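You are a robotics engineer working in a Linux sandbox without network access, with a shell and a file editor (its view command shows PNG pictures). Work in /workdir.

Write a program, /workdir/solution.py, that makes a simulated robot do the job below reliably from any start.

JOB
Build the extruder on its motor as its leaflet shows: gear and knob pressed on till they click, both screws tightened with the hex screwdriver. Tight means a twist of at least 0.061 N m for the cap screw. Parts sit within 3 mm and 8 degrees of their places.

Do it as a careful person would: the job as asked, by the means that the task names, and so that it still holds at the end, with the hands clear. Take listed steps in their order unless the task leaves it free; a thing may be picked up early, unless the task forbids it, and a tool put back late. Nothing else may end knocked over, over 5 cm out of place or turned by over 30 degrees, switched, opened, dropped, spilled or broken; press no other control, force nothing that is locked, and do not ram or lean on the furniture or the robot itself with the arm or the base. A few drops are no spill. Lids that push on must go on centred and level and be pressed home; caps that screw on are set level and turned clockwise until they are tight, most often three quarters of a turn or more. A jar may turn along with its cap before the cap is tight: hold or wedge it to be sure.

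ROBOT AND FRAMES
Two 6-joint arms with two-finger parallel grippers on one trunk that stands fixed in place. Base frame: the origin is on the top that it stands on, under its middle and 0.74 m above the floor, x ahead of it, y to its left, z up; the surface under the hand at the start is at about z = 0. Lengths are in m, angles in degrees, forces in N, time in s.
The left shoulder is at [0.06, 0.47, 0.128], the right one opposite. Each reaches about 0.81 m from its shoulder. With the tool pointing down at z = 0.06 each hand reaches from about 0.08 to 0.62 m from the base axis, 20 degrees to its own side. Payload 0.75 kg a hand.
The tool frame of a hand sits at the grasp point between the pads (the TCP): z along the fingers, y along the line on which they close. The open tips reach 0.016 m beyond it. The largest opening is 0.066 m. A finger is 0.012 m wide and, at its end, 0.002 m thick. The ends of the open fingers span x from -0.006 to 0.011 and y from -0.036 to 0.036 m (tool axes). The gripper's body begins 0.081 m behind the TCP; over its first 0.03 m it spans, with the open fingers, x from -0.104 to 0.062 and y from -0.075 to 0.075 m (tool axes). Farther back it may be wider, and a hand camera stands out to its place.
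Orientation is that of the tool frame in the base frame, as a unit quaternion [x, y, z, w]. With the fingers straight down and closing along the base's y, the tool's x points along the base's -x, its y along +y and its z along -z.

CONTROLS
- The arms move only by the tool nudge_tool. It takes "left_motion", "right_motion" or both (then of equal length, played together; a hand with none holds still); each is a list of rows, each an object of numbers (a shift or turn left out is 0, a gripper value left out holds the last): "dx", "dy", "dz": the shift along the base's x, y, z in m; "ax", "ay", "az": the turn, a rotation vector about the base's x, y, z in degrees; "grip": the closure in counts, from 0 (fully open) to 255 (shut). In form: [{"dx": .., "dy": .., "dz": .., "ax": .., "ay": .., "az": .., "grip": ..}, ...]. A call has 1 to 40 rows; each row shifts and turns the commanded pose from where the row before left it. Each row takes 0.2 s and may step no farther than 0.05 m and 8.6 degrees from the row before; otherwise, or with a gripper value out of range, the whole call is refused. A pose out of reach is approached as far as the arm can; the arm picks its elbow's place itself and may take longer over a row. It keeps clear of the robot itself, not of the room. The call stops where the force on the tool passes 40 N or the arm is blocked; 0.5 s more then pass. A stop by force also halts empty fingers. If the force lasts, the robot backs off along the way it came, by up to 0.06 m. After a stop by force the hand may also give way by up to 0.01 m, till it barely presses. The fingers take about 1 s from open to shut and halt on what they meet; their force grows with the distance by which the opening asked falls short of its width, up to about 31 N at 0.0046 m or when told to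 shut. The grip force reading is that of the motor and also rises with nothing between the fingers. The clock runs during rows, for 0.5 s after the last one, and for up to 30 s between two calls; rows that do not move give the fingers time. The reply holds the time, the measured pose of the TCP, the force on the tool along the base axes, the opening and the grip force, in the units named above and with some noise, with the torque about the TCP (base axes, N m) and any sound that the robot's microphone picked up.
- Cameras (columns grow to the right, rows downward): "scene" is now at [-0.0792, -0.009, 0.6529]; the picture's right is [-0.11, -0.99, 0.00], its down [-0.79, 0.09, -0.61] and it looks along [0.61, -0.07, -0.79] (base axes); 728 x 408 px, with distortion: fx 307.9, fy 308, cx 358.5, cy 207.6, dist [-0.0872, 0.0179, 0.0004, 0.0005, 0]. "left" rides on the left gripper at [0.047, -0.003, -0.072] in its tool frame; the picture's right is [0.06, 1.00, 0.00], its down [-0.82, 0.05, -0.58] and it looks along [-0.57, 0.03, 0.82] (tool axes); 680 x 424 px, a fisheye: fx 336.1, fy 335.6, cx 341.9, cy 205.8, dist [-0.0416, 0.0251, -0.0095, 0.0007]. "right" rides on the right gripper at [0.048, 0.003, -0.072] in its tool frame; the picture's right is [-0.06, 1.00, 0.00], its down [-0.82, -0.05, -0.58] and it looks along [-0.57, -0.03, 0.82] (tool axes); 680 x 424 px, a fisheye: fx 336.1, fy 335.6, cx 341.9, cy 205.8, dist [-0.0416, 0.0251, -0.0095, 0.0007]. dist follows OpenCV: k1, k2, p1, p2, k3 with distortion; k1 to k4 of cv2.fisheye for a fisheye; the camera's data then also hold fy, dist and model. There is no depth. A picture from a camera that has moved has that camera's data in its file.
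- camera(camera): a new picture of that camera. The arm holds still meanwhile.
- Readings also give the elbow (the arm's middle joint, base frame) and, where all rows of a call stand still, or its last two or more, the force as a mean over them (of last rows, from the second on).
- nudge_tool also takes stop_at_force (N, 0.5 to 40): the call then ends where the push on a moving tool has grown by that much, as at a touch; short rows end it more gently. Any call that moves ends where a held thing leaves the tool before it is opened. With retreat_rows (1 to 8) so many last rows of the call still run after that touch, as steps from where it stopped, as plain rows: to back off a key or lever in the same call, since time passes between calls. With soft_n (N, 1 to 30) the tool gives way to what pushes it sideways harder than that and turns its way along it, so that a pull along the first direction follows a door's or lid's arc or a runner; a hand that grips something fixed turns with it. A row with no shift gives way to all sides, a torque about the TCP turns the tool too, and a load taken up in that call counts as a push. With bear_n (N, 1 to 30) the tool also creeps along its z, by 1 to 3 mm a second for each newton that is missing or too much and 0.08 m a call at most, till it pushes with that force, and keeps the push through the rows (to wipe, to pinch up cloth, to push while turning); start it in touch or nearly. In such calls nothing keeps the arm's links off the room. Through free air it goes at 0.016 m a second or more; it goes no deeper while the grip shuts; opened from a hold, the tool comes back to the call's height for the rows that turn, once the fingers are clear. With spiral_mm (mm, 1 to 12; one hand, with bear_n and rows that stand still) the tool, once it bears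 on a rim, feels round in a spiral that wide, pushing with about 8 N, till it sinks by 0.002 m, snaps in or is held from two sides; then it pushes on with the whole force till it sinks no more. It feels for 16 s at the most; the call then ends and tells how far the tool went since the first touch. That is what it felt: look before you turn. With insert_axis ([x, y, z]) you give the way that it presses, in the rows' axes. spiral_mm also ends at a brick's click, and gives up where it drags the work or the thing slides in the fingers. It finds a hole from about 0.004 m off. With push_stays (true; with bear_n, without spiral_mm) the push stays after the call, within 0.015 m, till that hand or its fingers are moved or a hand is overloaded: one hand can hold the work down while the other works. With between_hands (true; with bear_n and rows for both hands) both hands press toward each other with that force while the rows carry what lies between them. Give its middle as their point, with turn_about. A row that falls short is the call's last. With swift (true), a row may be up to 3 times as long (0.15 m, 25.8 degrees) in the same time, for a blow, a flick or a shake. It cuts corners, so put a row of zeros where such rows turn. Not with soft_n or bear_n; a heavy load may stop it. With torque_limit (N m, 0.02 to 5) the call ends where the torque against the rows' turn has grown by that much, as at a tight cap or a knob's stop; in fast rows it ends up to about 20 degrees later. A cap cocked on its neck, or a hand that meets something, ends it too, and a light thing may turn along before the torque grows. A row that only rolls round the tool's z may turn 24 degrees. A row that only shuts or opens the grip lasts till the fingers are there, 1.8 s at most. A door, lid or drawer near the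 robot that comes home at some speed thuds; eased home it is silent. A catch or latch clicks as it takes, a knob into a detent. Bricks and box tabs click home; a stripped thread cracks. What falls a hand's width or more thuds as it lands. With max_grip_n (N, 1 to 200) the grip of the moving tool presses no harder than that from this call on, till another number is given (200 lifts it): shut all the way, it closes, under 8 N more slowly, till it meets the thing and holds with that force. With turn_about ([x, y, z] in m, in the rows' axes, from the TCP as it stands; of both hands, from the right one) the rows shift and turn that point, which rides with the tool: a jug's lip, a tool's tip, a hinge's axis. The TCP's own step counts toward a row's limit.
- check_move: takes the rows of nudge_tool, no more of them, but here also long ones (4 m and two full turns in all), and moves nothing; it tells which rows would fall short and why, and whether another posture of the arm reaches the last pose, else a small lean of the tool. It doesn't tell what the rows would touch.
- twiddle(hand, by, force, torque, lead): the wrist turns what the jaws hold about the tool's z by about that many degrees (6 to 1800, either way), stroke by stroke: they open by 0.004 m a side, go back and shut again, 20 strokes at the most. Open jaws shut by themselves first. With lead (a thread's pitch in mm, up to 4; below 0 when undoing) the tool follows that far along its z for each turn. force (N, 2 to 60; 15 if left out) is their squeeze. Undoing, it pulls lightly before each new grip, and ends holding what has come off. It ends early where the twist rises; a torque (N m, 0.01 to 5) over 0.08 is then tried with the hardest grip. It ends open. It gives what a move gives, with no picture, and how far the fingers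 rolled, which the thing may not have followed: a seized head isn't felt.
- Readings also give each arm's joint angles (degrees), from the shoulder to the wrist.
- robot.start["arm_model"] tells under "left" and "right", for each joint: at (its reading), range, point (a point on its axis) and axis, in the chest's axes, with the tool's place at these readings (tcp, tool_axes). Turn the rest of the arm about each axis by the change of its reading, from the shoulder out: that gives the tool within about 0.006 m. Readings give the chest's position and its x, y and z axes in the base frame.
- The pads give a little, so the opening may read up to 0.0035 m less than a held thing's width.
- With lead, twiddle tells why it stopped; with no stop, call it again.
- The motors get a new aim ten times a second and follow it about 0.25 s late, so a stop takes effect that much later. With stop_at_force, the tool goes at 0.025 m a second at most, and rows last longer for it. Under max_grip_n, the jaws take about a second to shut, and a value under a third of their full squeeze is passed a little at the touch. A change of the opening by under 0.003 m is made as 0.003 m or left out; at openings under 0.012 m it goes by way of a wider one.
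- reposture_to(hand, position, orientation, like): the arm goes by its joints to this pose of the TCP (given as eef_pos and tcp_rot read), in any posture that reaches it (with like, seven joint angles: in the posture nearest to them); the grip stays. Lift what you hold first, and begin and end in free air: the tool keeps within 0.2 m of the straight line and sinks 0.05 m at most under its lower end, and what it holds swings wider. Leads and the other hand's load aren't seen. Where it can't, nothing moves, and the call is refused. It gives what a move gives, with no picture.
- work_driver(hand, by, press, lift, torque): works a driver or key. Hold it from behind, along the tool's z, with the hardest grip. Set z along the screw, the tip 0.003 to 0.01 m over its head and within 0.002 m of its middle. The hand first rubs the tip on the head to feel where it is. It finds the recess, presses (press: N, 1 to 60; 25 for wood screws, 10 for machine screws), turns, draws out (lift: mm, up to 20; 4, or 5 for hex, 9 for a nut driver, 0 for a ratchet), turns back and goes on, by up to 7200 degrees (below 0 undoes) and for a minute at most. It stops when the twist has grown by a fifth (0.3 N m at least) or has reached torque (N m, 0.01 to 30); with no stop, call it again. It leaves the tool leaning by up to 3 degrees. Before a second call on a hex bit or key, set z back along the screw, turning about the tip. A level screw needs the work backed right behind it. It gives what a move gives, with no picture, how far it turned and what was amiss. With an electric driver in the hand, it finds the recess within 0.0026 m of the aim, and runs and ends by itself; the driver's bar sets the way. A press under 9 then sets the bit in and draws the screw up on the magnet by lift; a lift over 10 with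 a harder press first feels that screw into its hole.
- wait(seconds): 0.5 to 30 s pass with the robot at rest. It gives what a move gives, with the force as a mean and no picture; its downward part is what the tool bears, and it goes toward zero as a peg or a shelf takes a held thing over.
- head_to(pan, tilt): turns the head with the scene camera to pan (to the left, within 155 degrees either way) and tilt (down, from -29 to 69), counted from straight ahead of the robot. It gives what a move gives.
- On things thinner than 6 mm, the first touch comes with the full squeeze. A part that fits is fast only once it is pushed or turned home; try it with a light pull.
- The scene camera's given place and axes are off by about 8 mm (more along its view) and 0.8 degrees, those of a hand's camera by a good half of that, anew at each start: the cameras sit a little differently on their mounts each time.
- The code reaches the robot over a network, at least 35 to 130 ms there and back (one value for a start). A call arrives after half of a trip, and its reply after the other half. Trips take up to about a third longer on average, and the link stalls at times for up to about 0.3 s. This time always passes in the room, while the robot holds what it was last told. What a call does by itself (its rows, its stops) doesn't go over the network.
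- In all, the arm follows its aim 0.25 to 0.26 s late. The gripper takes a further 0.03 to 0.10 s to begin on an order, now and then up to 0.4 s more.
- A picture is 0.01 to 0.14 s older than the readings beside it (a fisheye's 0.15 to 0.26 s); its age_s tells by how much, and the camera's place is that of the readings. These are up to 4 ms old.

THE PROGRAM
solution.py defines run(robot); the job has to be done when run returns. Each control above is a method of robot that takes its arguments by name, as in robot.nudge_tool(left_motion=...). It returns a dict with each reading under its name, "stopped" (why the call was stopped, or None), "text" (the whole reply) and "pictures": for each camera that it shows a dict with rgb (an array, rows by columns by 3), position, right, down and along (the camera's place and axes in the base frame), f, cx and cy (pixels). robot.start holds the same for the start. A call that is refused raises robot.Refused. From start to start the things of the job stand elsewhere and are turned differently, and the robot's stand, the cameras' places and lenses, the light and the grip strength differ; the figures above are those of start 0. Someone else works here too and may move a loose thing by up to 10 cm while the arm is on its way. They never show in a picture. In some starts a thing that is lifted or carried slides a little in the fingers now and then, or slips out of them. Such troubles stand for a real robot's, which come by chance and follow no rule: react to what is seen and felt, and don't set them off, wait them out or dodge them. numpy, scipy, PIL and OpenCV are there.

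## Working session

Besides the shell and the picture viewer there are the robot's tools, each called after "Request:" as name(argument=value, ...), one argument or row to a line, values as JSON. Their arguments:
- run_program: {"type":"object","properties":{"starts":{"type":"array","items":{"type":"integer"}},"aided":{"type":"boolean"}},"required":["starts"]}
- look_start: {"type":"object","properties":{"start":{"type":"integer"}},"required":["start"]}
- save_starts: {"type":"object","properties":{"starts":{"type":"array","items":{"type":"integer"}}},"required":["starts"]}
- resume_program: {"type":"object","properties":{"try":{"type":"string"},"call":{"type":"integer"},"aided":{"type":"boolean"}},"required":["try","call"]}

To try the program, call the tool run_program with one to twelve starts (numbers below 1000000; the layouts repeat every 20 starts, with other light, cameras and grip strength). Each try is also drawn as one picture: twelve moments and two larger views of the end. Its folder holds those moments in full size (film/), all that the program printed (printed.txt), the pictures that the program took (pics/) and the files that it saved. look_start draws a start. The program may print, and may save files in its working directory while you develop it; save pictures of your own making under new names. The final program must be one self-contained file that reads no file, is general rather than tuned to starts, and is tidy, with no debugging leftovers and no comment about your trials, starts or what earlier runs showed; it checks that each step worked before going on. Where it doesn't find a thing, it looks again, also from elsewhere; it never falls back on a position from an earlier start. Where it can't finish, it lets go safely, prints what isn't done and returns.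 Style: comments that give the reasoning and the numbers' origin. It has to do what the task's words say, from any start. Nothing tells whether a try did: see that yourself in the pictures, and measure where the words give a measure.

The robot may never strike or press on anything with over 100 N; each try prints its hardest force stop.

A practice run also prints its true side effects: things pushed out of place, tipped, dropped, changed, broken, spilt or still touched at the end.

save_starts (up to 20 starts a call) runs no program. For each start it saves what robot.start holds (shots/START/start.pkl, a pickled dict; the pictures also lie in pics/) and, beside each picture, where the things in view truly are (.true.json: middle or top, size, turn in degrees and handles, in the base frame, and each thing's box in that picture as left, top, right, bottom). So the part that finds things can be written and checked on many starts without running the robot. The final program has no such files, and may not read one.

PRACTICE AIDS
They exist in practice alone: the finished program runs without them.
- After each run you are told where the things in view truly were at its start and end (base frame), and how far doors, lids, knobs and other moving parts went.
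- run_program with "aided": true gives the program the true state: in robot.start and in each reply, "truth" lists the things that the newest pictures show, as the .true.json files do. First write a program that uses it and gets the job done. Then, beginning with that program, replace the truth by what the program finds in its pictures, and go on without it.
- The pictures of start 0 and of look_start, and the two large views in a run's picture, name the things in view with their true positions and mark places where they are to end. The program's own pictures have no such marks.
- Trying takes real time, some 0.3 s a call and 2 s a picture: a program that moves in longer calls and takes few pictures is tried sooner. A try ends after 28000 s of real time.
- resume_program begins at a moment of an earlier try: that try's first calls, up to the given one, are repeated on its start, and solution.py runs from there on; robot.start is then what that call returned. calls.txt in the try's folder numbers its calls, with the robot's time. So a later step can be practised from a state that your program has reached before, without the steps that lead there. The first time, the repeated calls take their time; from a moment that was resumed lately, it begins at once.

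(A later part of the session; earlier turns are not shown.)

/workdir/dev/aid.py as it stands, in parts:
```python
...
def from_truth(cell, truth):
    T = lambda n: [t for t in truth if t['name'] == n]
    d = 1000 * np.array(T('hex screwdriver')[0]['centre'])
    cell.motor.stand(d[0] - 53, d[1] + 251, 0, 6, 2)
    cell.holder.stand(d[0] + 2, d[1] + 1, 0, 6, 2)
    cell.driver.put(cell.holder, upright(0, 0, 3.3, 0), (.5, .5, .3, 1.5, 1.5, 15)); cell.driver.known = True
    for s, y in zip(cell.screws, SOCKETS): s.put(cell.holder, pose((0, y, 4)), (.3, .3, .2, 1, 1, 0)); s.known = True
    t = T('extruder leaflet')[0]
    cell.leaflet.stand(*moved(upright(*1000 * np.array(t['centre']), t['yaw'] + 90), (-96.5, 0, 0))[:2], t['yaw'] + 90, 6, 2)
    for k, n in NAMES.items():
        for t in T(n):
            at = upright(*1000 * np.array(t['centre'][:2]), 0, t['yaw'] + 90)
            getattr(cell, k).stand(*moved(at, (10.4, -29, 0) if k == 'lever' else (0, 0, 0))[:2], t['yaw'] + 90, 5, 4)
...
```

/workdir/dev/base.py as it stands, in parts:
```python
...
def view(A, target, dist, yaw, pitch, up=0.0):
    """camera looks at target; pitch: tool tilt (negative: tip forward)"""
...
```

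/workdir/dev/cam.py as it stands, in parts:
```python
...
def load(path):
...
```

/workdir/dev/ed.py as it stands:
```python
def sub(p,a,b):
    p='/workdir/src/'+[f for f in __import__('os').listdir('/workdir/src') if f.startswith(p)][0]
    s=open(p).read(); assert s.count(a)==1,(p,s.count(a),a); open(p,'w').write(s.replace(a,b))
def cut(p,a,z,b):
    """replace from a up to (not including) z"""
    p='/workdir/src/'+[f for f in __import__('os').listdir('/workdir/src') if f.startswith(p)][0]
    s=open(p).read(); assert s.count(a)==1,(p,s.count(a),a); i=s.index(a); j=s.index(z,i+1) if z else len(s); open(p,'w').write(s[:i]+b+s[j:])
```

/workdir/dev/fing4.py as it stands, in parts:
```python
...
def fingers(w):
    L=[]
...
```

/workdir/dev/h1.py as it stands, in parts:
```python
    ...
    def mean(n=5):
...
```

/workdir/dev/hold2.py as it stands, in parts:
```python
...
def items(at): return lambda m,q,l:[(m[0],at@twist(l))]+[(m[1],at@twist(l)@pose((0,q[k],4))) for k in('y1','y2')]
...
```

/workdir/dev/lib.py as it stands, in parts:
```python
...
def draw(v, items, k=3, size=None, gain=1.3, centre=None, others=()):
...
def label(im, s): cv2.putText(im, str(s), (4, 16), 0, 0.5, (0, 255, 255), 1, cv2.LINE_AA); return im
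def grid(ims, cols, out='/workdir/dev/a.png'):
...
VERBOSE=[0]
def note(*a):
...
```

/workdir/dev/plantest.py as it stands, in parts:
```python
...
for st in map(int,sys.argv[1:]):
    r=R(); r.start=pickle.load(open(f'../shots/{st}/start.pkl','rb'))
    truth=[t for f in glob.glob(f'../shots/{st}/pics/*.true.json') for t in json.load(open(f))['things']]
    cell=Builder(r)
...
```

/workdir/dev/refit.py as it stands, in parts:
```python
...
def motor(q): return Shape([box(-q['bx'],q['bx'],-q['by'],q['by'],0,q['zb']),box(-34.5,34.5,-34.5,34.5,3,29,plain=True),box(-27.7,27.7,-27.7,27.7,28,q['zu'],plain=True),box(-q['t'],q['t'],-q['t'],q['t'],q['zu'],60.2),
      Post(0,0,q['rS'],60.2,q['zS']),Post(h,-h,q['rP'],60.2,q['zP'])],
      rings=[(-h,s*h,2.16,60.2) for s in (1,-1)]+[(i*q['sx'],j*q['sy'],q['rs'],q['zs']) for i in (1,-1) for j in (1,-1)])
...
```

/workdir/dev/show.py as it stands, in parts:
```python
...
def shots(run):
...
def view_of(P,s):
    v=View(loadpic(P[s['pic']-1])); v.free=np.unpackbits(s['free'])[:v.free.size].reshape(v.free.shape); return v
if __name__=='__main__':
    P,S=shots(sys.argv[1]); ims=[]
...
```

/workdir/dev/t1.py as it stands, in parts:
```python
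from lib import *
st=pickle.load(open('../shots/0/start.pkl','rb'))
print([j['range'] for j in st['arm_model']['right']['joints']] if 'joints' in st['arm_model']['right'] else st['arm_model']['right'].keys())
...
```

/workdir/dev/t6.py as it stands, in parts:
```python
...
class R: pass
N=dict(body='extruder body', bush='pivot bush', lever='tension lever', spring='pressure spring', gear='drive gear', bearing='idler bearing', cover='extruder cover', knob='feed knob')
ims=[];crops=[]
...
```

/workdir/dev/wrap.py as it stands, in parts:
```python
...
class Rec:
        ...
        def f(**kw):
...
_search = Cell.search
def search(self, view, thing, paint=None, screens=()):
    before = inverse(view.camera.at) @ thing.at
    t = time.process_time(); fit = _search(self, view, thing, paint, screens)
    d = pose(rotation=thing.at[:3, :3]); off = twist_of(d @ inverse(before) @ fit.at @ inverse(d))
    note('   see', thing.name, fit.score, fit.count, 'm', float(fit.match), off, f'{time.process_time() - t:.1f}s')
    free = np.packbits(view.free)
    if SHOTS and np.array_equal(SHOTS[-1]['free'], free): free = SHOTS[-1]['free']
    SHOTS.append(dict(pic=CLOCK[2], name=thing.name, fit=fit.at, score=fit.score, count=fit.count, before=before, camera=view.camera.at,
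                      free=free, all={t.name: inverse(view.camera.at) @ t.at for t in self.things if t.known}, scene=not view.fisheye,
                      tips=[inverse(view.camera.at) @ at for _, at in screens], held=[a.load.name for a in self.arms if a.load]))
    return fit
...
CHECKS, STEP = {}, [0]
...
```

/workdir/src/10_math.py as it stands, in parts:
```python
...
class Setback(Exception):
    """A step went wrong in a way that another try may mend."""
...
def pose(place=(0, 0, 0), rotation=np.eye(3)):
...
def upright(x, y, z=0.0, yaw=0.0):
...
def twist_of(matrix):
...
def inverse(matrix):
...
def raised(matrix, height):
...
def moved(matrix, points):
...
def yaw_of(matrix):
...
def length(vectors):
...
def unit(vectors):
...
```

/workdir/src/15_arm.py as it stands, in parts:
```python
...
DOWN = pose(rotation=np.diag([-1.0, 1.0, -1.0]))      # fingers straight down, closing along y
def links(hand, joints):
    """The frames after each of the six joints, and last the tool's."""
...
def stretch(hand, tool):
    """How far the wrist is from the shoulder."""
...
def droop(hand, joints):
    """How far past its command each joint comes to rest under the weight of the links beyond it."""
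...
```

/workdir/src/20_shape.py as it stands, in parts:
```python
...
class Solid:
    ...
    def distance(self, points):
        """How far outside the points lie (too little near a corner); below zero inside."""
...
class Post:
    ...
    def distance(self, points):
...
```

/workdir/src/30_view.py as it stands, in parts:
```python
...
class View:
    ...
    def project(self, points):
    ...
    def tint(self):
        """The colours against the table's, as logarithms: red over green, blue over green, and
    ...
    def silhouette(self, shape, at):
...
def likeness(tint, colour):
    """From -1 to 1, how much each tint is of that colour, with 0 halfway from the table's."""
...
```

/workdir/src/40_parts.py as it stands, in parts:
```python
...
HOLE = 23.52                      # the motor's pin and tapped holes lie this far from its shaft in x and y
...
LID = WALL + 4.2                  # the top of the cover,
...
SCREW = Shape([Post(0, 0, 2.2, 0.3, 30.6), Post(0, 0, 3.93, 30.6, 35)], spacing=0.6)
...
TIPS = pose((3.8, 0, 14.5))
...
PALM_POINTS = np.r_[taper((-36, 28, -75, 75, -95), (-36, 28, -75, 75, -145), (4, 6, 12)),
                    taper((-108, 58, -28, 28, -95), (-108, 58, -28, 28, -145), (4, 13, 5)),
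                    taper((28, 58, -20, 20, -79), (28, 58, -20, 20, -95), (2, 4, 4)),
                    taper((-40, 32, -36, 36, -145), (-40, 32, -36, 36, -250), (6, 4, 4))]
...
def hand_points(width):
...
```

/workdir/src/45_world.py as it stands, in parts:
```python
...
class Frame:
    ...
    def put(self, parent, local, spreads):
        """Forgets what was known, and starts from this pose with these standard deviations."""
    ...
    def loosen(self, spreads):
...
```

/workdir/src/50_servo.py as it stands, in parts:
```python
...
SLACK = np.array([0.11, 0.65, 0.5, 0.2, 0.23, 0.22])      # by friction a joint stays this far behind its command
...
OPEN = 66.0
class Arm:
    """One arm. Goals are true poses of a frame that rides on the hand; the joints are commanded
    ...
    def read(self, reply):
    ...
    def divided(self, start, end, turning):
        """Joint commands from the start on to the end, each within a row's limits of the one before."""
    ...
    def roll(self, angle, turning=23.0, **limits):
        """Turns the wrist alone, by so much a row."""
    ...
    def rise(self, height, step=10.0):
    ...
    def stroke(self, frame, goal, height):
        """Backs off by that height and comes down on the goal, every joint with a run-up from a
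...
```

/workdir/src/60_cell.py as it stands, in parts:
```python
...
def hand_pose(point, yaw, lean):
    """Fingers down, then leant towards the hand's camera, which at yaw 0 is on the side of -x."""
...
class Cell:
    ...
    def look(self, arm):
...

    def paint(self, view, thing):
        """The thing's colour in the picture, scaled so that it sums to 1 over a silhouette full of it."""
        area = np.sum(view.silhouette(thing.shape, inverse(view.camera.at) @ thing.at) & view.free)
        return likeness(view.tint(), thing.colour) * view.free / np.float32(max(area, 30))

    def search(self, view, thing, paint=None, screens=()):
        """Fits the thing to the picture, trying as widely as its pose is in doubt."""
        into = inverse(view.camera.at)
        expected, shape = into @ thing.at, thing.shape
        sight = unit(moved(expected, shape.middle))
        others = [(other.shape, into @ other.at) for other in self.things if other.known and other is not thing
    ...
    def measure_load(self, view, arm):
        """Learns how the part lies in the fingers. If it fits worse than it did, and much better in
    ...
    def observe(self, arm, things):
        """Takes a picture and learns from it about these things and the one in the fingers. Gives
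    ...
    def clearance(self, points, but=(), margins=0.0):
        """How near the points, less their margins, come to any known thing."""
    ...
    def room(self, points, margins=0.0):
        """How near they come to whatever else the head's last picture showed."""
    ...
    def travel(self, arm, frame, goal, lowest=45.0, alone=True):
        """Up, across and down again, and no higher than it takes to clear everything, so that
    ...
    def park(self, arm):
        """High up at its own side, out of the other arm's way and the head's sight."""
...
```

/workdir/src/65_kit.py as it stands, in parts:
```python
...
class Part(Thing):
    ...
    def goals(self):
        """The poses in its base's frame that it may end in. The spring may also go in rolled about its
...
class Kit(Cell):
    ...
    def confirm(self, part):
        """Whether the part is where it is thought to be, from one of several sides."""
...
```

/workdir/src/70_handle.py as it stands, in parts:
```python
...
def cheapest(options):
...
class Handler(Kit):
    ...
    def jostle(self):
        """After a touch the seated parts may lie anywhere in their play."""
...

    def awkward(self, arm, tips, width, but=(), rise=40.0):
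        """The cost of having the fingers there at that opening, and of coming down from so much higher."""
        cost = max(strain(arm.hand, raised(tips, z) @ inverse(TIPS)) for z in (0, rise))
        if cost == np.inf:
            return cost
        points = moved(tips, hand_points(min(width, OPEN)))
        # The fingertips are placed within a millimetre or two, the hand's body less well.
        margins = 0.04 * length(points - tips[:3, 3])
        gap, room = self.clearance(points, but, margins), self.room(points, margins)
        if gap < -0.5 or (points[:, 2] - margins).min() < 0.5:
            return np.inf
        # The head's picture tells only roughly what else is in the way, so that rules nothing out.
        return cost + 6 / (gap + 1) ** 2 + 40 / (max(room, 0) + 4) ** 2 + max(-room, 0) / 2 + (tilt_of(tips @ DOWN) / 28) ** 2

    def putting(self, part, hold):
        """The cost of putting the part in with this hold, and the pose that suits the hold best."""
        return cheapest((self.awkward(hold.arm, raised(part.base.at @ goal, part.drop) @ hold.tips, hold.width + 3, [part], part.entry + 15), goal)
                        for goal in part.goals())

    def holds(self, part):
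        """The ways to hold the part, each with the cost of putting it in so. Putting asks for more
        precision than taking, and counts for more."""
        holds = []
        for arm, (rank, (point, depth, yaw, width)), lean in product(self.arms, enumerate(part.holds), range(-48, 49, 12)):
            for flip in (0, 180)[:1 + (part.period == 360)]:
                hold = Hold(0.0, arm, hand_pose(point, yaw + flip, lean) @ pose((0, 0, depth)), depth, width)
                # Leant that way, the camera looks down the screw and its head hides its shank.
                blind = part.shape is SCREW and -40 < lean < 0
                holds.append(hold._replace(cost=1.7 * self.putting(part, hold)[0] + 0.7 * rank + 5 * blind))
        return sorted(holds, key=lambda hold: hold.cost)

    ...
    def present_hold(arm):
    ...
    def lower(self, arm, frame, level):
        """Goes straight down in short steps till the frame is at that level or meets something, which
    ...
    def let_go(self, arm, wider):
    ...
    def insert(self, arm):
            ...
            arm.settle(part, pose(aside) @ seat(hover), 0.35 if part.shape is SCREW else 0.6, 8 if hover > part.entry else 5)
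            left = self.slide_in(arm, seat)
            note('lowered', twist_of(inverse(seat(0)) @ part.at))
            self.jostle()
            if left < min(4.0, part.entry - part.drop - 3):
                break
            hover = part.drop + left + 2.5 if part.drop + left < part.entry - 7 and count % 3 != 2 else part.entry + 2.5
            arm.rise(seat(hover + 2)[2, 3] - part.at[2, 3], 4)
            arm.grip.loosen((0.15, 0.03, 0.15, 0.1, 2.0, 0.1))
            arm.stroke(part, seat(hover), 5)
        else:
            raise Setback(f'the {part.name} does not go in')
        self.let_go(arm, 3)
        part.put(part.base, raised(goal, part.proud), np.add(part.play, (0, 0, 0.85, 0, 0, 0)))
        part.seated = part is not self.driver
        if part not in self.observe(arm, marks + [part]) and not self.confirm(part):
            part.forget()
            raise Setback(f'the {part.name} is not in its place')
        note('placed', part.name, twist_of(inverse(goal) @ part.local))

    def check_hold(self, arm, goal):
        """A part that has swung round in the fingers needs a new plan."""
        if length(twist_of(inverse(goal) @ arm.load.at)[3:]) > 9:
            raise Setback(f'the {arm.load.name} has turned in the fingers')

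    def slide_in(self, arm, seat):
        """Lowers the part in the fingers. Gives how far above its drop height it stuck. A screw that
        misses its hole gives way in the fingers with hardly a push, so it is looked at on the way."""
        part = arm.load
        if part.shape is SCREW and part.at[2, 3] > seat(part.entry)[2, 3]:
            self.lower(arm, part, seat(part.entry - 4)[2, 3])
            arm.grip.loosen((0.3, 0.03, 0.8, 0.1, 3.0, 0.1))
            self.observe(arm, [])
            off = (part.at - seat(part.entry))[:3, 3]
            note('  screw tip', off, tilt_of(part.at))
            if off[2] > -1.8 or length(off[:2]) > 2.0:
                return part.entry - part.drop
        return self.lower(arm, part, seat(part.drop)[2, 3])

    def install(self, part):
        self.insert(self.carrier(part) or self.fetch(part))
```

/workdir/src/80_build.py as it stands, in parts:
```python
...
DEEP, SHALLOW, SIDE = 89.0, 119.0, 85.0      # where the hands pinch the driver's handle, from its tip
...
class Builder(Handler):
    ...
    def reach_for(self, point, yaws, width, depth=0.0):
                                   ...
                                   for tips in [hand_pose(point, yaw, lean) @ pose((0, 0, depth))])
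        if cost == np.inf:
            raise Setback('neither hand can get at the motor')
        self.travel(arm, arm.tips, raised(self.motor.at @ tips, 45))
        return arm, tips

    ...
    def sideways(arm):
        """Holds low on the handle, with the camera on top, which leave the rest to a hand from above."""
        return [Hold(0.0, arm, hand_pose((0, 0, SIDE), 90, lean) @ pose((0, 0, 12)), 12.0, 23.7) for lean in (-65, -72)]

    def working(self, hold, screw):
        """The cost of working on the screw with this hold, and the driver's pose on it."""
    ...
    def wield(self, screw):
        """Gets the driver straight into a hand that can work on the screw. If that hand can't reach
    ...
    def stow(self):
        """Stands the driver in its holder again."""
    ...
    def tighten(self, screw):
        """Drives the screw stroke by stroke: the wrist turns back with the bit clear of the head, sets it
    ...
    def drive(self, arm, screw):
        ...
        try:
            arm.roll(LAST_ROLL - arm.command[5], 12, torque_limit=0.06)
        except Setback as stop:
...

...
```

```bash
cd /workdir/dev; cat > held.py <<'E'
# re-runs measure_load on recorded pictures: held.py part run [run...]
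from show import *
class R: pass
def fresh():
    r=R(); r.start=pickle.load(open('../shots/0/start.pkl','rb')); return Builder(r)
def sequences(run,name):
    P,S=shots(run); seqs=[]; last=-9
    for s in S:
        if s['name']==name and name in s['held'] and s['tips'] and s['pic']!=last:
            if not seqs or any(last<t['pic']<s['pic'] and name not in t['held'] for t in S): seqs.append([])
            seqs[-1].append(s); last=s['pic']
    return P,seqs
def replay(P,seq,name,step=None,ims=None,every=None):
    b=fresh(); arm=b.arms[0]; part=b.screws[0] if name=='screw' else getattr(b,name)
    s=seq[0]; local=inverse(s['tips'][0])@s['before']
    depth,width={'screw':(4.5,7.7),'driver':(12,23.7)}.get(name) or (part.holds[0][1],part.holds[0][3])
    pinch=pose((0,0,-depth))
    arm.grip.put(arm.tips,pinch,(0.6,0.25,0.5,0.5,1.2,0.5)); part.put(arm.grip,inverse(pinch)@local,np.zeros(6))
    arm.load,arm.held,part.merit,part.known=part,width,np.inf,True
    arm.camera.put(None,s['camera'],np.zeros(6)); arm.tips.put(arm.camera,s['tips'][0],(.3,.3,.4,.2,.2,.2))
    for i,s in enumerate(seq[:every]):
        arm.camera.local=s['camera']; v=view_of(P,s); v.camera=arm.camera
        if not s['tips'] : continue
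        # the recorded mask is the lens only; that is what measure_load uses
        for t in b.things:
            if t is not part:
                t.known=t.name in s['all'] and t.name!=name
                if t.known: t.put(None,s['camera']@s['all'][t.name],np.zeros(6))
        if i: arm.grip.loosen((0.3,0.05,0.3,0.1,0.7,0.1))
        t0=time.process_time(); ok=(step or b.measure_load.__func__)(b,v,arm)
        print(f"  p{s['pic']} {ok} merit {part.merit:.2f} grip",twist_of(arm.grip.local),f'{time.process_time()-t0:.1f}s')
        if ims is not None:
            at=inverse(s['camera'])@part.at
            ims.append(label(draw(v,[(part.shape,at)],k=1 if name=='driver' else 2,size=300 if name=='driver' else 130,centre=v.project(moved(at,part.shape.middle))),s['pic']))
if __name__=='__main__':
    VERBOSE[0]=1; ims=[]
    for run in sys.argv[2:]:
        run,_,n=run.partition(':')
        P,seqs=sequences(run,sys.argv[1])
        for seq in seqs: print(run); replay(P,seq,sys.argv[1],ims=ims,every=int(n or 3))
    grid(ims,min(len(ims),6))
E
python3 - <<'E'
from ed import *
cut('60','    def paint(self','    def search(self','''    def paint(self, view, thing):
        """The thing's colour in the picture, scaled so that it sums to 1 over a silhouette full of it."""
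        at, like = inverse(view.camera.at) @ thing.at, likeness(view.tint(), thing.colour)
        if thing.shape is SCREW:
            # Dark patches that are wider than a screw say nothing for it or against it.
            size = int(10 * view.focal[0] / length(moved(at, SCREW.middle))) | 1
            like[cv2.morphologyEx(np.uint8(like > -0.5), cv2.MORPH_OPEN, np.ones((size, size), np.uint8)) > 0] = 0
        return like * view.free / np.float32(max(np.sum(view.silhouette(thing.shape, at) & view.free), 30))

''')
E
python3 held.py screw 020_start0 020_start3 020_start6
```

```text
020_start0
    SLID screw [ 0.55 -0.03 -3.89  1.91 -1.63 -0.  ] 0.71
  p100 True merit 0.89 grip [ 0.7  -0.01 -8.51  2.06 -1.82 -0.01] 1.1s
  p101 True merit 0.89 grip [ 0.62  0.03 -8.65  1.77 -1.69 -0.01] 0.2s
  p102 True merit 0.87 grip [ 0.75  0.04 -8.84  1.76 -1.65 -0.01] 0.2s
020_start0
  p109 True merit 0.70 grip [-0.36  0.03 -4.56 -0.33  0.28  0.24] 1.2s
  p110 True merit 0.89 grip [-0.33  0.02 -4.56 -0.33  0.28  0.24] 0.2s
  p111 True merit 0.85 grip [-0.35  0.03 -4.56 -0.28  0.35  0.2 ] 0.2s
020_start3
  p90 True merit 0.92 grip [-0.12  0.09 -4.5  -1.28 -1.29  0.27] 0.9s
  p91 True merit 0.97 grip [ 0.13  0.05 -4.52 -1.33 -1.37  0.28] 0.2s
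  p92 True merit 0.95 grip [ 0.23  0.03 -4.56 -1.37 -1.2   0.29] 0.2s
020_start3
  p99 True merit 0.74 grip [ 0.07  0.12 -4.47 -1.5  -1.34  1.08] 1.1s
  p100 True merit 0.95 grip [ 0.29  0.04 -4.54 -1.41 -1.37  1.02] 0.2s
  p101 True merit 0.96 grip [ 0.38  0.02 -4.62 -1.33 -1.42  0.97] 0.2s
020_start6
  p90 True merit 0.86 grip [-0.12 -0.08 -4.56  0.99  0.34  0.  ] 1.1s
  p91 True merit 0.95 grip [-0.1  -0.05 -4.59  0.98 -0.57 -0.  ] 0.2s
  p92 True merit 0.92 grip [ 0.07 -0.03 -4.57  0.98  0.33  0.  ] 0.2s
020_start6
  p99 True merit 0.81 grip [-0.15  0.   -4.56 -0.46 -0.53  0.33] 1.1s
  p100 True merit 1.02 grip [-0.14 -0.   -4.61 -0.41 -0.88  0.3 ] 0.2s
  p101 True merit 1.01 grip [-0.07 -0.01 -4.65 -0.37 -1.    0.28] 0.2s
```

```bash
cd /workdir/dev; python3 -c "
import cv2
a=cv2.imread('a.png'); cv2.imwrite('b.png',a[:520])"
```

```text
(no output)
```

View /workdir/dev/b.png

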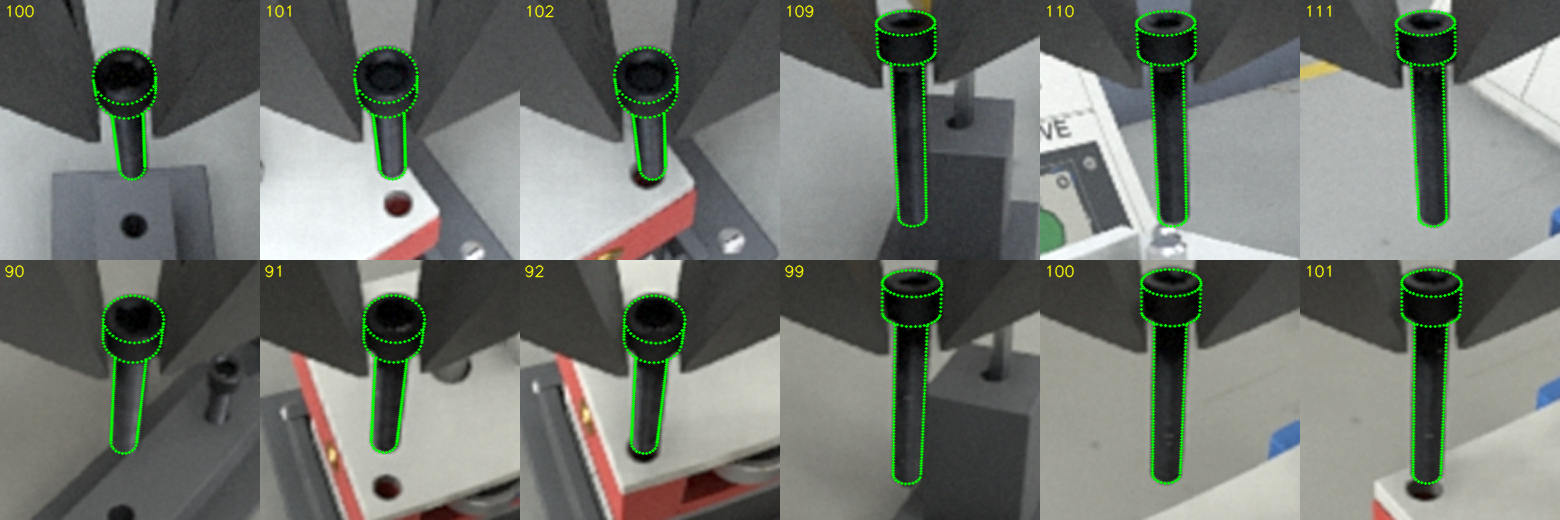

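```bash
cd /workdir/dev; cat > t7.py <<'E'
from show import *
import re
for run in ('020_start0','020_start3','020_start6'):
    P,S=shots(run); L=open(f'../runs/{run}/log.txt').read().split('\n'); step=0
    for l in L:
        if ' STEP ' in l: step=int(l.split('STEP')[1].split()[0])
        if 'screw tip' in l:
            n=int(re.search(r'p(\d+)\]',l).group(1)); s=[s for s in S if s['pic']==n][0]; v=view_of(P,s)
            class C: at=s['camera']
            v.camera=C; M=s['camera']@s['all']['motor']; mouth=moved(M,(-HOLE,(-HOLE,HOLE)[step-14],LID))
            to=unit((C.at[:3,3]-mouth)*(1,1,0)); side=np.cross(to,(0,0,1)); T=v.tint()[...,2]
            val=lambda d:[T[tuple(np.round(v.project(moved(inverse(C.at),mouth+d*to+k*side))[::-1]).astype(int))] for k in (-1,0,1)]
            print(run[-1],n,'behind 4',np.array(val(-4)),'5.5',np.array(val(-5.5)),'front 4.2',np.array(val(4.2)), l.split('tip')[1][:24])
E
python3 t7.py
```

```text
0 103 behind 4 [-0.91 -0.77 -1.11] 5.5 [-0.91 -0.86 -1.01] front 4.2 [0.15 0.16 0.19]  [-1.54  0.77 -4.05] 1.9
0 113 behind 4 [-0.08 -0.01 -0.02] 5.5 [-0.13 -0.35 -0.87] front 4.2 [-0.45 -0.1  -0.02]  [-0.67  0.98 -2.09] 0.4
3 93 behind 4 [-1.82 -1.56 -1.55] 5.5 [-1.79 -1.53 -1.42] front 4.2 [-0.03 -0.06 -0.03]  [-0.29  1.17 -4.47] 2.4
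3 102 behind 4 [-1.7  -1.58 -1.36] 5.5 [-1.74 -1.54 -1.36] front 4.2 [0.09 0.05 0.03]  [-1.75 -2.32 -4.27] 4.7
3 104 behind 4 [-1.56 -1.32 -1.34] 5.5 [-1.68 -1.42 -1.37] front 4.2 [-0.02 -0.03 -0.01]  [-2.24 -3.43 -7.02] 5.2
3 106 behind 4 [-0.12 -0.14 -0.18] 5.5 [-0.15 -0.71 -1.11] front 4.2 [0.15 0.16 0.17]  [0.43 2.72 1.15] 0.31
3 108 behind 4 [-0.14 -0.15 -0.13] 5.5 [-0.19 -0.62 -0.6 ] front 4.2 [0.18 0.18 0.2 ]  [-1.41 -1.13  0.83] 7.0
3 110 behind 4 [ 0.07 -0.01  0.07] 5.5 [ 0.05 -0.03 -0.07] front 4.2 [0.11 0.04 0.07]  [ 2.01  3.91 -4.43] 7.5
3 112 behind 4 [ 0.06  0.02 -0.07] 5.5 [ 0.05  0.04 -0.06] front 4.2 [0.14 0.06 0.04]  [ 0.04  3.45 -4.51] 6.4
3 114 behind 4 [0.13 0.12 0.04] 5.5 [-0.01 -0.03  0.01] front 4.2 [0.13 0.14 0.15]  [2.29 2.8  0.77] 1.51
3 116 behind 4 [ 0.09  0.08 -0.06] 5.5 [0.05 0.02 0.04] front 4.2 [0.12 0.14 0.17]  [1.14 2.93 1.03] 0.75
3 118 behind 4 [-0.14 -0.35 -0.48] 5.5 [-0.83 -0.97 -0.7 ] front 4.2 [0.18 0.19 0.21]  [-0.35 -0.41  1.61] 1.7
3 120 behind 4 [0.03 0.   0.01] 5.5 [-0.05 -0.01  0.04] front 4.2 [0.15 0.16 0.18]  [1.21 2.59 1.04] 1.22
3 123 behind 4 [0.07 0.06 0.1 ] 5.5 [ 0.   -0.02  0.06] front 4.2 [0.15 0.17 0.17]  [1.23 1.91 1.53] 0.55
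3 125 behind 4 [ 0.03 -0.04 -0.04] 5.5 [-0.03 -0.07 -0.09] front 4.2 [0.14 0.15 0.16]  [0.74 2.05 1.75] 0.12
3 127 behind 4 [ 0.08  0.   -0.  ] 5.5 [-0.03  0.02  0.05] front 4.2 [0.16 0.18 0.18]  [1.22 2.32 1.52] 0.28
3 129 behind 4 [ 0.04 -0.22 -0.32] 5.5 [-0.03 -0.1  -0.09] front 4.2 [0.17 0.17 0.18]  [-2.15 -1.76  2.  ] 8.4
3 131 behind 4 [0.12 0.16 0.05] 5.5 [ 0.05 -0.19 -0.97] front 4.2 [ 0.03 -0.04  0.02]  [ 0.93  3.04 -5.11] 4.1
3 133 behind 4 [0.08 0.08 0.08] 5.5 [ 0.06 -0.02 -0.09] front 4.2 [ 0.06 -0.07 -0.05]  [-0.58  1.74 -4.23] 1.6
6 93 behind 4 [-0.99 -0.62 -1.05] 5.5 [-1.08 -0.69 -1.06] front 4.2 [0.05 0.08 0.11]  [-0.35 -0.76 -4.22] 0.2
6 102 behind 4 [-1.7  -1.5  -1.39] 5.5 [-1.62 -1.4  -1.4 ] front 4.2 [-0.16 -0.15 -0.1 ]  [-0.35 -1.6  -4.18] 1.6
```

```bash
cd /workdir/runs; for r in 018_* 020_* 031_*; do awk '/ see /{sc[$5]=$6; if($4=="see"){sc[$5]=$6} else if($5=="see"){sc[$6]=$7}} / placed /{n=($4=="placed")?$5:$6; print n, sc[n]}' $r/log.txt; done | awk '{a[$1]=a[$1]" "$2} END{for(k in a) print k, a[k]}'
```

```text
driver  0.56
body  0.77 0.71 0.77 0.74 0.76 0.70 0.78 0.73
gear  0.44 0.54 0.60 0.58 0.49 0.55
bush  0.62 0.68 0.73 0.42 0.55 0.66 0.71 0.51
bearing  0.85 0.81 0.57 0.83
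spring  0.71 0.77 0.47 0.81 0.71 0.67 0.67
lever  0.66 0.69 0.68 0.65 0.64 0.69 0.68 0.69
screw  0.76 0.43 0.75 0.41 0.75 0.75
cover  0.82 0.82 0.77
```

```bash
cd /workdir/runs; grep -h 'placed' 018_*/log.txt 020_*/log.txt | sed 's/.*placed //; s/[][]//g' | awk '{a[$1]=a[$1]" "sprintf("%.1f",sqrt($2*$2+$3*$3))} END{for(k in a) print k, a[k]}'; ls 020_start3; grep -n 'placed screw' 020_start3/log.txt; cd ../dev; n=$(grep 'placed screw' ../runs/020_start3/log.txt | tail -1 | sed 's/.* p\([0-9]*\)\].*/\1/'); python3 show.py 020_start3 94:screw:2 $n:screw:2
```

```text
body  0.0 0.4 0.5 0.2 0.1 0.6 0.2 0.3
gear  6.2 0.4 0.3 0.2 0.3 0.3
bush  0.3 0.2 0.2 4.4 0.2 0.1 0.5 0.1
bearing  0.1 0.2 0.5 0.2
spring  0.9 0.4 0.3 0.3 0.4 0.6 0.2
lever  0.6 0.9 0.9 0.8 0.6 0.9 0.5 0.5
screw  0.1 1.6 0.3 1.8 0.0 0.1
cover  0.4 0.6 0.6
calls.txt
checks.pkl
film
film.png
log.pkl
log.txt
pics
printed.txt
solution.py
399:[557 t872 p94] placed screw [-0.33 -0.11 -0.21  0.03 -0.05 -0.  ]
617:[832 t1276 p134] placed screw [ 1.6   0.81  0.12 -0.11  0.23  0.  ]
```

View /workdir/dev/a.png

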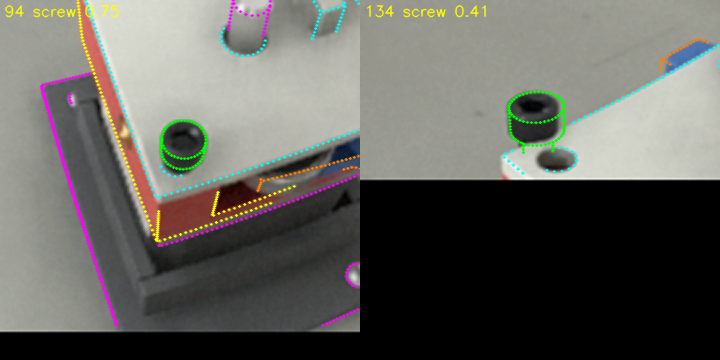

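```bash
cd /workdir/dev; python3 - <<'E'
from ed import *
cut('70','''            left = self.slide_in(arm, seat)''','''    def check_hold(self''','''            left = self.slide_in(arm, seat)
            note('lowered', twist_of(inverse(seat(0)) @ part.at))
            self.jostle()
            if left < min(4.0, (part.entry - part.drop) / 3.5):
                break
            deep = part.drop + left < part.entry - 7 and count % 3 != 2 and part.shape is not SCREW
            hover = part.drop + left + 2.5 if deep else part.entry + 2.5
            arm.rise(seat(hover + 2)[2, 3] - part.at[2, 3], 4)
            arm.grip.loosen((0.15, 0.03, 0.15, 0.1, 4.0 if part.shape is SCREW else 2.0, 0.1))
            arm.stroke(part, seat(hover), 5)
        else:
            raise Setback(f'the {part.name} does not go in')
        self.let_go(arm, 3)
        self.check_seat(arm, part, raised(goal, part.proud), marks)

    def check_seat(self, arm, part, goal, marks):
        """A seated part is measured within a millimetre of its place. One that has stuck on the way is
        sought there, so that it can be taken again."""
        part.put(part.base, goal, np.add(part.play, (0, 0, 0.85, 0, 0, 0)))
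        part.seated = part is not self.driver
        seen = part in self.observe(arm, marks + [part]) or self.confirm(part)
        off = (part.local - goal)[:3, 3]
        note('placed', part.name, twist_of(inverse(goal) @ part.local), seen)
        if not seen or length(off[:2]) > 1.3 or off[2] > 1.6:
            part.put(part.base, raised(goal, part.entry / 3), (3, 3, part.entry / 3, 5, 5, 2 * part.play[5]))
            part.seated = False
            raise Setback(f'the {part.name} is not in its place')

''')
cut('70','''    def slide_in(self''','''    def install(self''','''    def slide_in(self, arm, seat):
        """Lowers the part in the fingers. Gives how far above its drop height it stuck. A screw that
        misses its hole gives way in the fingers with hardly a push, so it is looked at on the way."""
        part = arm.load
        if part.shape is SCREW:
            if self.lower(arm, part, seat(part.entry - 4)[2, 3]) > 2.2 or not self.in_hole(self.look(arm), seat(part.entry)[:3, 3]):
                return part.entry - part.drop
        return self.lower(arm, part, seat(part.drop)[2, 3])

    @staticmethod
    def in_hole(view, mouth):
        """Whether a screw's dark shank hides the white cover just behind that hole, but not just before it."""
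        front = 4.1 * unit((view.camera.at[:3, 3] - mouth) * (1, 1, 0))
        points = mouth + np.array([-front, front])[:, None] + np.outer((-0.25, 0, 0.25), np.cross(front, (0, 0, 1)))
        pixels = np.float32(view.project(moved(inverse(view.camera.at), points)))
        behind, before = cv2.remap(view.tint(), pixels, None, cv2.INTER_LINEAR)[..., 2].mean(1)
        note('  in hole?', behind, before)
        return behind < -0.5 < before

''')
# a little slack for the hold as it turned out
sub('70','def awkward(self, arm, tips, width, but=(), rise=40.0):','def awkward(self, arm, tips, width, but=(), rise=40.0, slack=0.0):')
sub('70','gap, room = self.clearance(points, but, margins), self.room(points, margins)','gap, room = self.clearance(points, but, margins) + slack, self.room(points, margins)')
cut('70','    def putting(self','    def holds(self','''    def putting(self, part, hold):
        """The cost of putting the part in with this hold, and the pose that suits the hold best. Once the
        part is in the hand, the fingers may brush past things."""
        return cheapest((self.awkward(hold.arm, raised(part.base.at @ goal, part.drop) @ hold.tips, hold.width + 3, [part],
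                                      part.entry + 15, 0.7 * (hold.arm.load is part)), goal) for goal in part.goals())

''')
E
cat > dry.py <<'E'
# dry run with an ideal robot and ideal sight: dry.py first_step layouts...
from lib import *
NAMES = dict(body='extruder body', bush='pivot bush', lever='tension lever', spring='pressure spring', gear='drive gear', bearing='idler bearing', cover='extruder cover', knob='feed knob')
class R:
    class Refused(Exception): pass
PATH=[]
def send(self,commands,turning=7.5,**k):
    commands=[j for a,b in zip([self.command]+commands,commands) for j in self.divided(a,b,turning)]
    for c in commands:
        self.joints=self.chain.joints=c+droop(self.hand,c)-self.way*SLACK; self.command=c
        if k.get('torque_limit'): continue
        PATH.append((self.hand,self.joints.copy()))
        if CHECK[0]:
            b=CHECK[0]; pts=lambda a:np.r_[moved(a.tips.at,hand_points(a.width)),np.linspace(*[f[:3,3] for f in links(a.hand,a.joints)[2:5:2]],8)]
            o=[a for a in b.arms if a is not self][0]
            d=cKDTree(pts(o)).query(pts(self))[0].min(); STAT['hands']=min(STAT.get('hands',999),d)
            if o.load: STAT['load']=min(STAT.get('load',999),o.load.shape.distance(moved(inverse(o.load.at),pts(self))).min())
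            STAT['clear']=min(STAT.get('clear',999),b.clearance(moved(self.tips.at,PALM_POINTS)))
CHECK,STAT=[None],{}
Arm.send=send; Arm.rest=lambda s,t:None; Arm.anchor=lambda s:None
def open_to(s,w): s.width=w if w>0 else 23.2
Arm.open_to=open_to
Cell.observe=lambda s,arm,things:things+[arm.load]
Kit.find=lambda s,p:None
Builder.tighten=lambda s,screw:(lambda arm:(s.travel(arm,s.driver,raised(s.working(s.present_hold(arm),screw)[1],30)),print('    work',arm.hand,arm.joints.round(),round(stretch(arm.hand,arm.chain.at))),arm.roll(130-arm.command[5])))(s.wield(screw))
for st in map(int,sys.argv[1:]):
    r=R(); r.start=pickle.load(open(f'../shots/{st}/start.pkl','rb'))
    truth=[t for f in glob.glob(f'../shots/{st}/pics/*.true.json') for t in json.load(open(f))['things']]
    d=1000*np.array([t for t in truth if t['name']=='hex screwdriver'][0]['centre'])
    b=Builder(r); b.motor.put(None,upright(d[0]-53,d[1]+251),np.zeros(6)); b.holder.put(None,upright(d[0]+2,d[1]+1),np.zeros(6))
    for p in b.things:
        p.known=p is not b.knob
        if isinstance(p,Part): p.put(p.base,p.seat,np.zeros(6)); p.seated=p is not b.driver
    print(st,b.motor.at[:2,3].round()); STAT.clear(); PATH.clear(); VERBOSE[0]=0; t0=time.process_time()
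    for a in b.arms: b.park(a)
    CHECK[0]=b; note=lambda *a:print('   ',*(f'{x:.1f}' if isinstance(x,float) else x for x in a)) if a[0] in('MEET',) else None
    try:
        for s in b.screws: b.tighten(s)
        b.stow()
    except (Setback,Unfinished) as e: print('  FAIL',e)
    CHECK[0]=None
    for h in('left','right'):
        J=np.array([j for hh,j in PATH if hh==h]); print('   ',h,len(J),J.min(0).round(),J.max(0).round())
    print('   ',{k:round(v) for k,v in STAT.items()},f'{time.process_time()-t0:.0f}s')
E
python3 dry.py 0 3 6 14 2
```

```text
0 [290. -80.]
    work right [61. 12. 77. -0. 91.  0.] 509
    work right [63. 21. 64. -0. 95.  0.] 543
    left 12 [-53. -28.  50.   0. 106. -53.] [-44.  24. 102.   0. 107. -44.]
    right 176 [ 26. -28.  64.  -1.  63.  -5.] [ 63.  21. 119.   0. 106. 130.]
    {'hands': 216, 'clear': 25} 1s
3 [340.  70.]Traceback (most recent call last):
  File "/workdir/dev/dry.py", line 38, in <module>
    for s in b.screws: b.tighten(s)
                       ~~~~~~~~~^^^
  File "/workdir/dev/dry.py", line 25, in <lambda>
    Builder.tighten=lambda s,screw:(lambda arm:(s.travel(arm,s.driver,raised(s.working(s.present_hold(arm),screw)[1],30)),print('    work',arm.hand,arm.joints.round(),round(stretch(arm.hand,arm.chain.at))),arm.roll(130-arm.command[5])))(s.wield(screw))
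                                                                                                                                                                                                                                             ~~~~~~~^^^^^^^
  File "/workdir/src/80_build.py", line 159, in wield
    self.hand_over(self.present_hold(helper), upper)
    ~~~~~~~~~~~~~~^^^^^^^^^^^^^^^^^^^^^^^^^^^^^^^^^^
  File "/workdir/src/80_build.py", line 114, in hand_over
    note('MEET', cost, twist_of(at), yaw_of(at @ side.tips @ DOWN), yaw_of(at @ tips @ DOWN))
                       ~~~~~~~~^^^^
  File "/workdir/src/10_math.py", line 50, in twist_of
    return np.r_[matrix[:3, 3], turn_of(matrix)]
                 ~~~~~~^^^^^^^
TypeError: 'NoneType' object is not subscriptable
```

```bash
cd /workdir/dev; python3 - <<'E'
from lib import *
for lean in (-58,-65,-72,-80):
  side=hand_pose((0,0,SIDE),90,lean)@pose((0,0,12))
  print(lean,[round(cKDTree(moved(side,hand_points(OPEN))).query(moved(upright(0,0,0,y)@hand_pose((0,0,SHALLOW),90,0)@TIPS,PALM_POINTS))[0].min()) for y in range(0,360,60)], 'lowest',moved(side,hand_points(OPEN))[:,2].min().round())
E
```

```text
-58 [6, 5, 5, 6, 5, 5] lowest 37.0
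-65 [8, 14, 13, 8, 13, 14] lowest 22.0
-72 [19, 27, 25, 18, 25, 27] lowest 8.0
-80 [37, 41, 35, 29, 35, 41] lowest -7.0
```

```bash
cd /workdir/dev; python3 - <<'E'
from ed import *
sub('80','for lean in (-65, -72)]','for lean in (-71, -75)]')
sub('80',"""        note('MEET', cost, twist_of(at), yaw_of(at @ side.tips @ DOWN), yaw_of(at @ tips @ DOWN))
        if cost == np.inf:
            raise Setback('there is no room to pass the driver from hand to hand')
""","""        if cost == np.inf:
            raise Setback('there is no room to pass the driver from hand to hand')
        note('MEET', cost, twist_of(at), yaw_of(at @ side.tips @ DOWN), yaw_of(at @ tips @ DOWN))
""")
import cv2,glob
ims=[cv2.imread(sorted(glob.glob(f'../runs/{r}/pics/*scene.png'))[1]) for r in ('020_start3','020_start6')]
cv2.imwrite('a.png',cv2.hconcat(ims))
E
python3 dry.py 3 6 14 2
```

```text
3 [340.  70.]
    work left [-59.  32.  40.  -0. 108.   0.] 587
    work left [-56.  20.  59.  -0. 101.  -0.] 554
    left 244 [-77. -28.  40.  -1.  83. -44.] [-14.  32. 102.   0. 110. 130.]
    right 196 [ 21. -28.  18.  -0. 102.  44.] [ 56.  49. 102.  65. 121.  69.]
    {'hands': 1, 'clear': 11, 'load': -1} 4s
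6 [290.  20.]
    work right [ 66.  34.  42.  -0. 104.  -0.] 585
    work left [-64.  25.  51.  -0. 104.  -0.] 569
    left 253 [-75. -28.  51.  -1.  75. -44.] [-33.  25. 102.   0. 112. 130.]
    right 463 [ 17. -28.  34. -73.  66. -92.] [ 99.  45. 107.  61. 127. 130.]
    {'hands': 0, 'clear': 25, 'load': 0} 6s
14 [ 290. -130.]
    work right [57.  3. 88. -0. 88.  0.] 474
    work right [60. 11. 78. -0. 91.  0.] 506
    left 15 [-55. -28.  18.   0. 106. -55.] [-44.  43. 102.   0. 120. -44.]
    right 172 [ 17. -28.  78.  -1.  62. -14.] [ 60.  11. 123.   0. 106. 130.]
    {'hands': 267, 'clear': 25} 1s
2 [340. -30.]
    work right [58. 28. 53. -0. 99.  0.] 567
    work right [ 61.  41.  30.  -0. 108.  -0.] 598
    left 10 [-51. -28.  69.  -0. 100. -51.] [-44.  12. 102.   0. 106. -44.]
    right 176 [ 29. -28.  30.  -1.  66.  -1.] [ 61.  41. 104.   0. 108. 130.]
    {'hands': 195, 'clear': 25} 1s
```

View /workdir/dev/a.png

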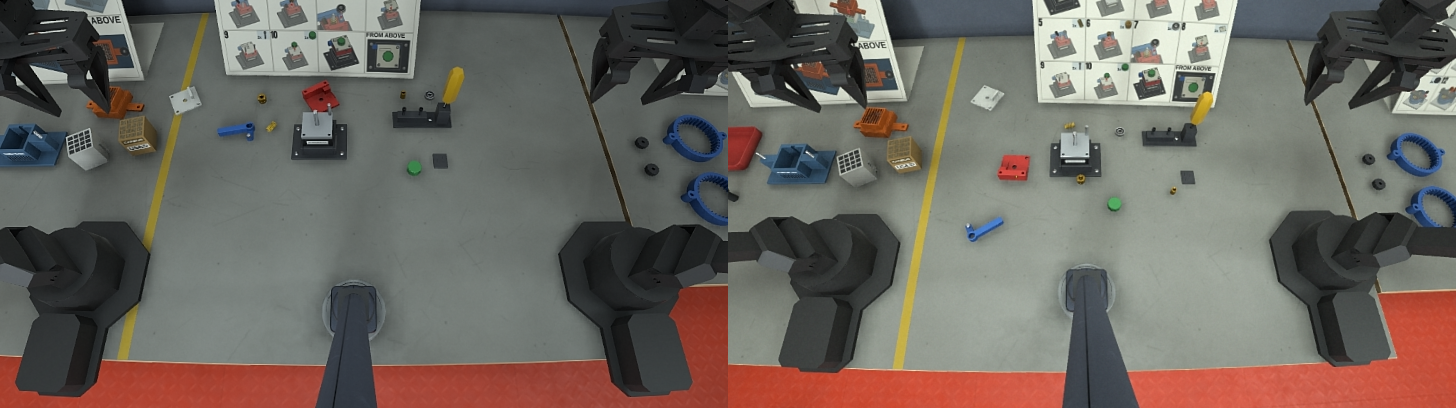

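```bash
cd /workdir/dev; python3 - <<'E'
s=open('dry.py').read()
s=s.replace("            if o.load: STAT","""            if d<12: import inspect as I; print('      near',round(d,1),self.hand,self.tips.at[:3,3].round(),o.tips.at[:3,3].round(),self.width,o.width,[f'{f.function}' for f in I.stack()[2:5]])
            if o.load: STAT""")
open('dry.py','w').write(s)
E
python3 dry.py 3 | awk '{k=$NF $(NF-1); if (k!=l || !/near/) print; l=k}' | cut -c1-170
```

```text
3 [340.  70.]
      near 9.1 left [169.   4. 145.] [159.   2.  96.] 35.7 23.2 ['move', 'take', 'hand_over']
      near 9.2 left [167.   2. 143.] [159.   2.  96.] 35.7 23.2 ['take', 'hand_over', 'wield']
      near 9.4 left [169.   4. 124.] [159.   2.  96.] 23.2 66.0 ['move', 'rise', 'take']
    work left [-59.  32.  40.  -0. 108.   0.] 587
    work left [-56.  20.  59.  -0. 101.  -0.] 554
      near 10.7 left [169.   4. 135.] [159.   2.  96.] 23.2 66.0 ['move', 'hand_over', 'stow']
      near 1.3 left [169.   4. 134.] [159.   2.  96.] 66.0 23.2 ['move', 'rise', 'hand_over']
    left 244 [-77. -28.  40.  -1.  83. -44.] [-14.  32. 102.   0. 110. 130.]
    right 196 [ 21. -28.  18.  -0. 102.  44.] [ 56.  49. 102.  65. 121.  69.]
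    {'hands': 1, 'clear': 11, 'load': -1} 4s
```

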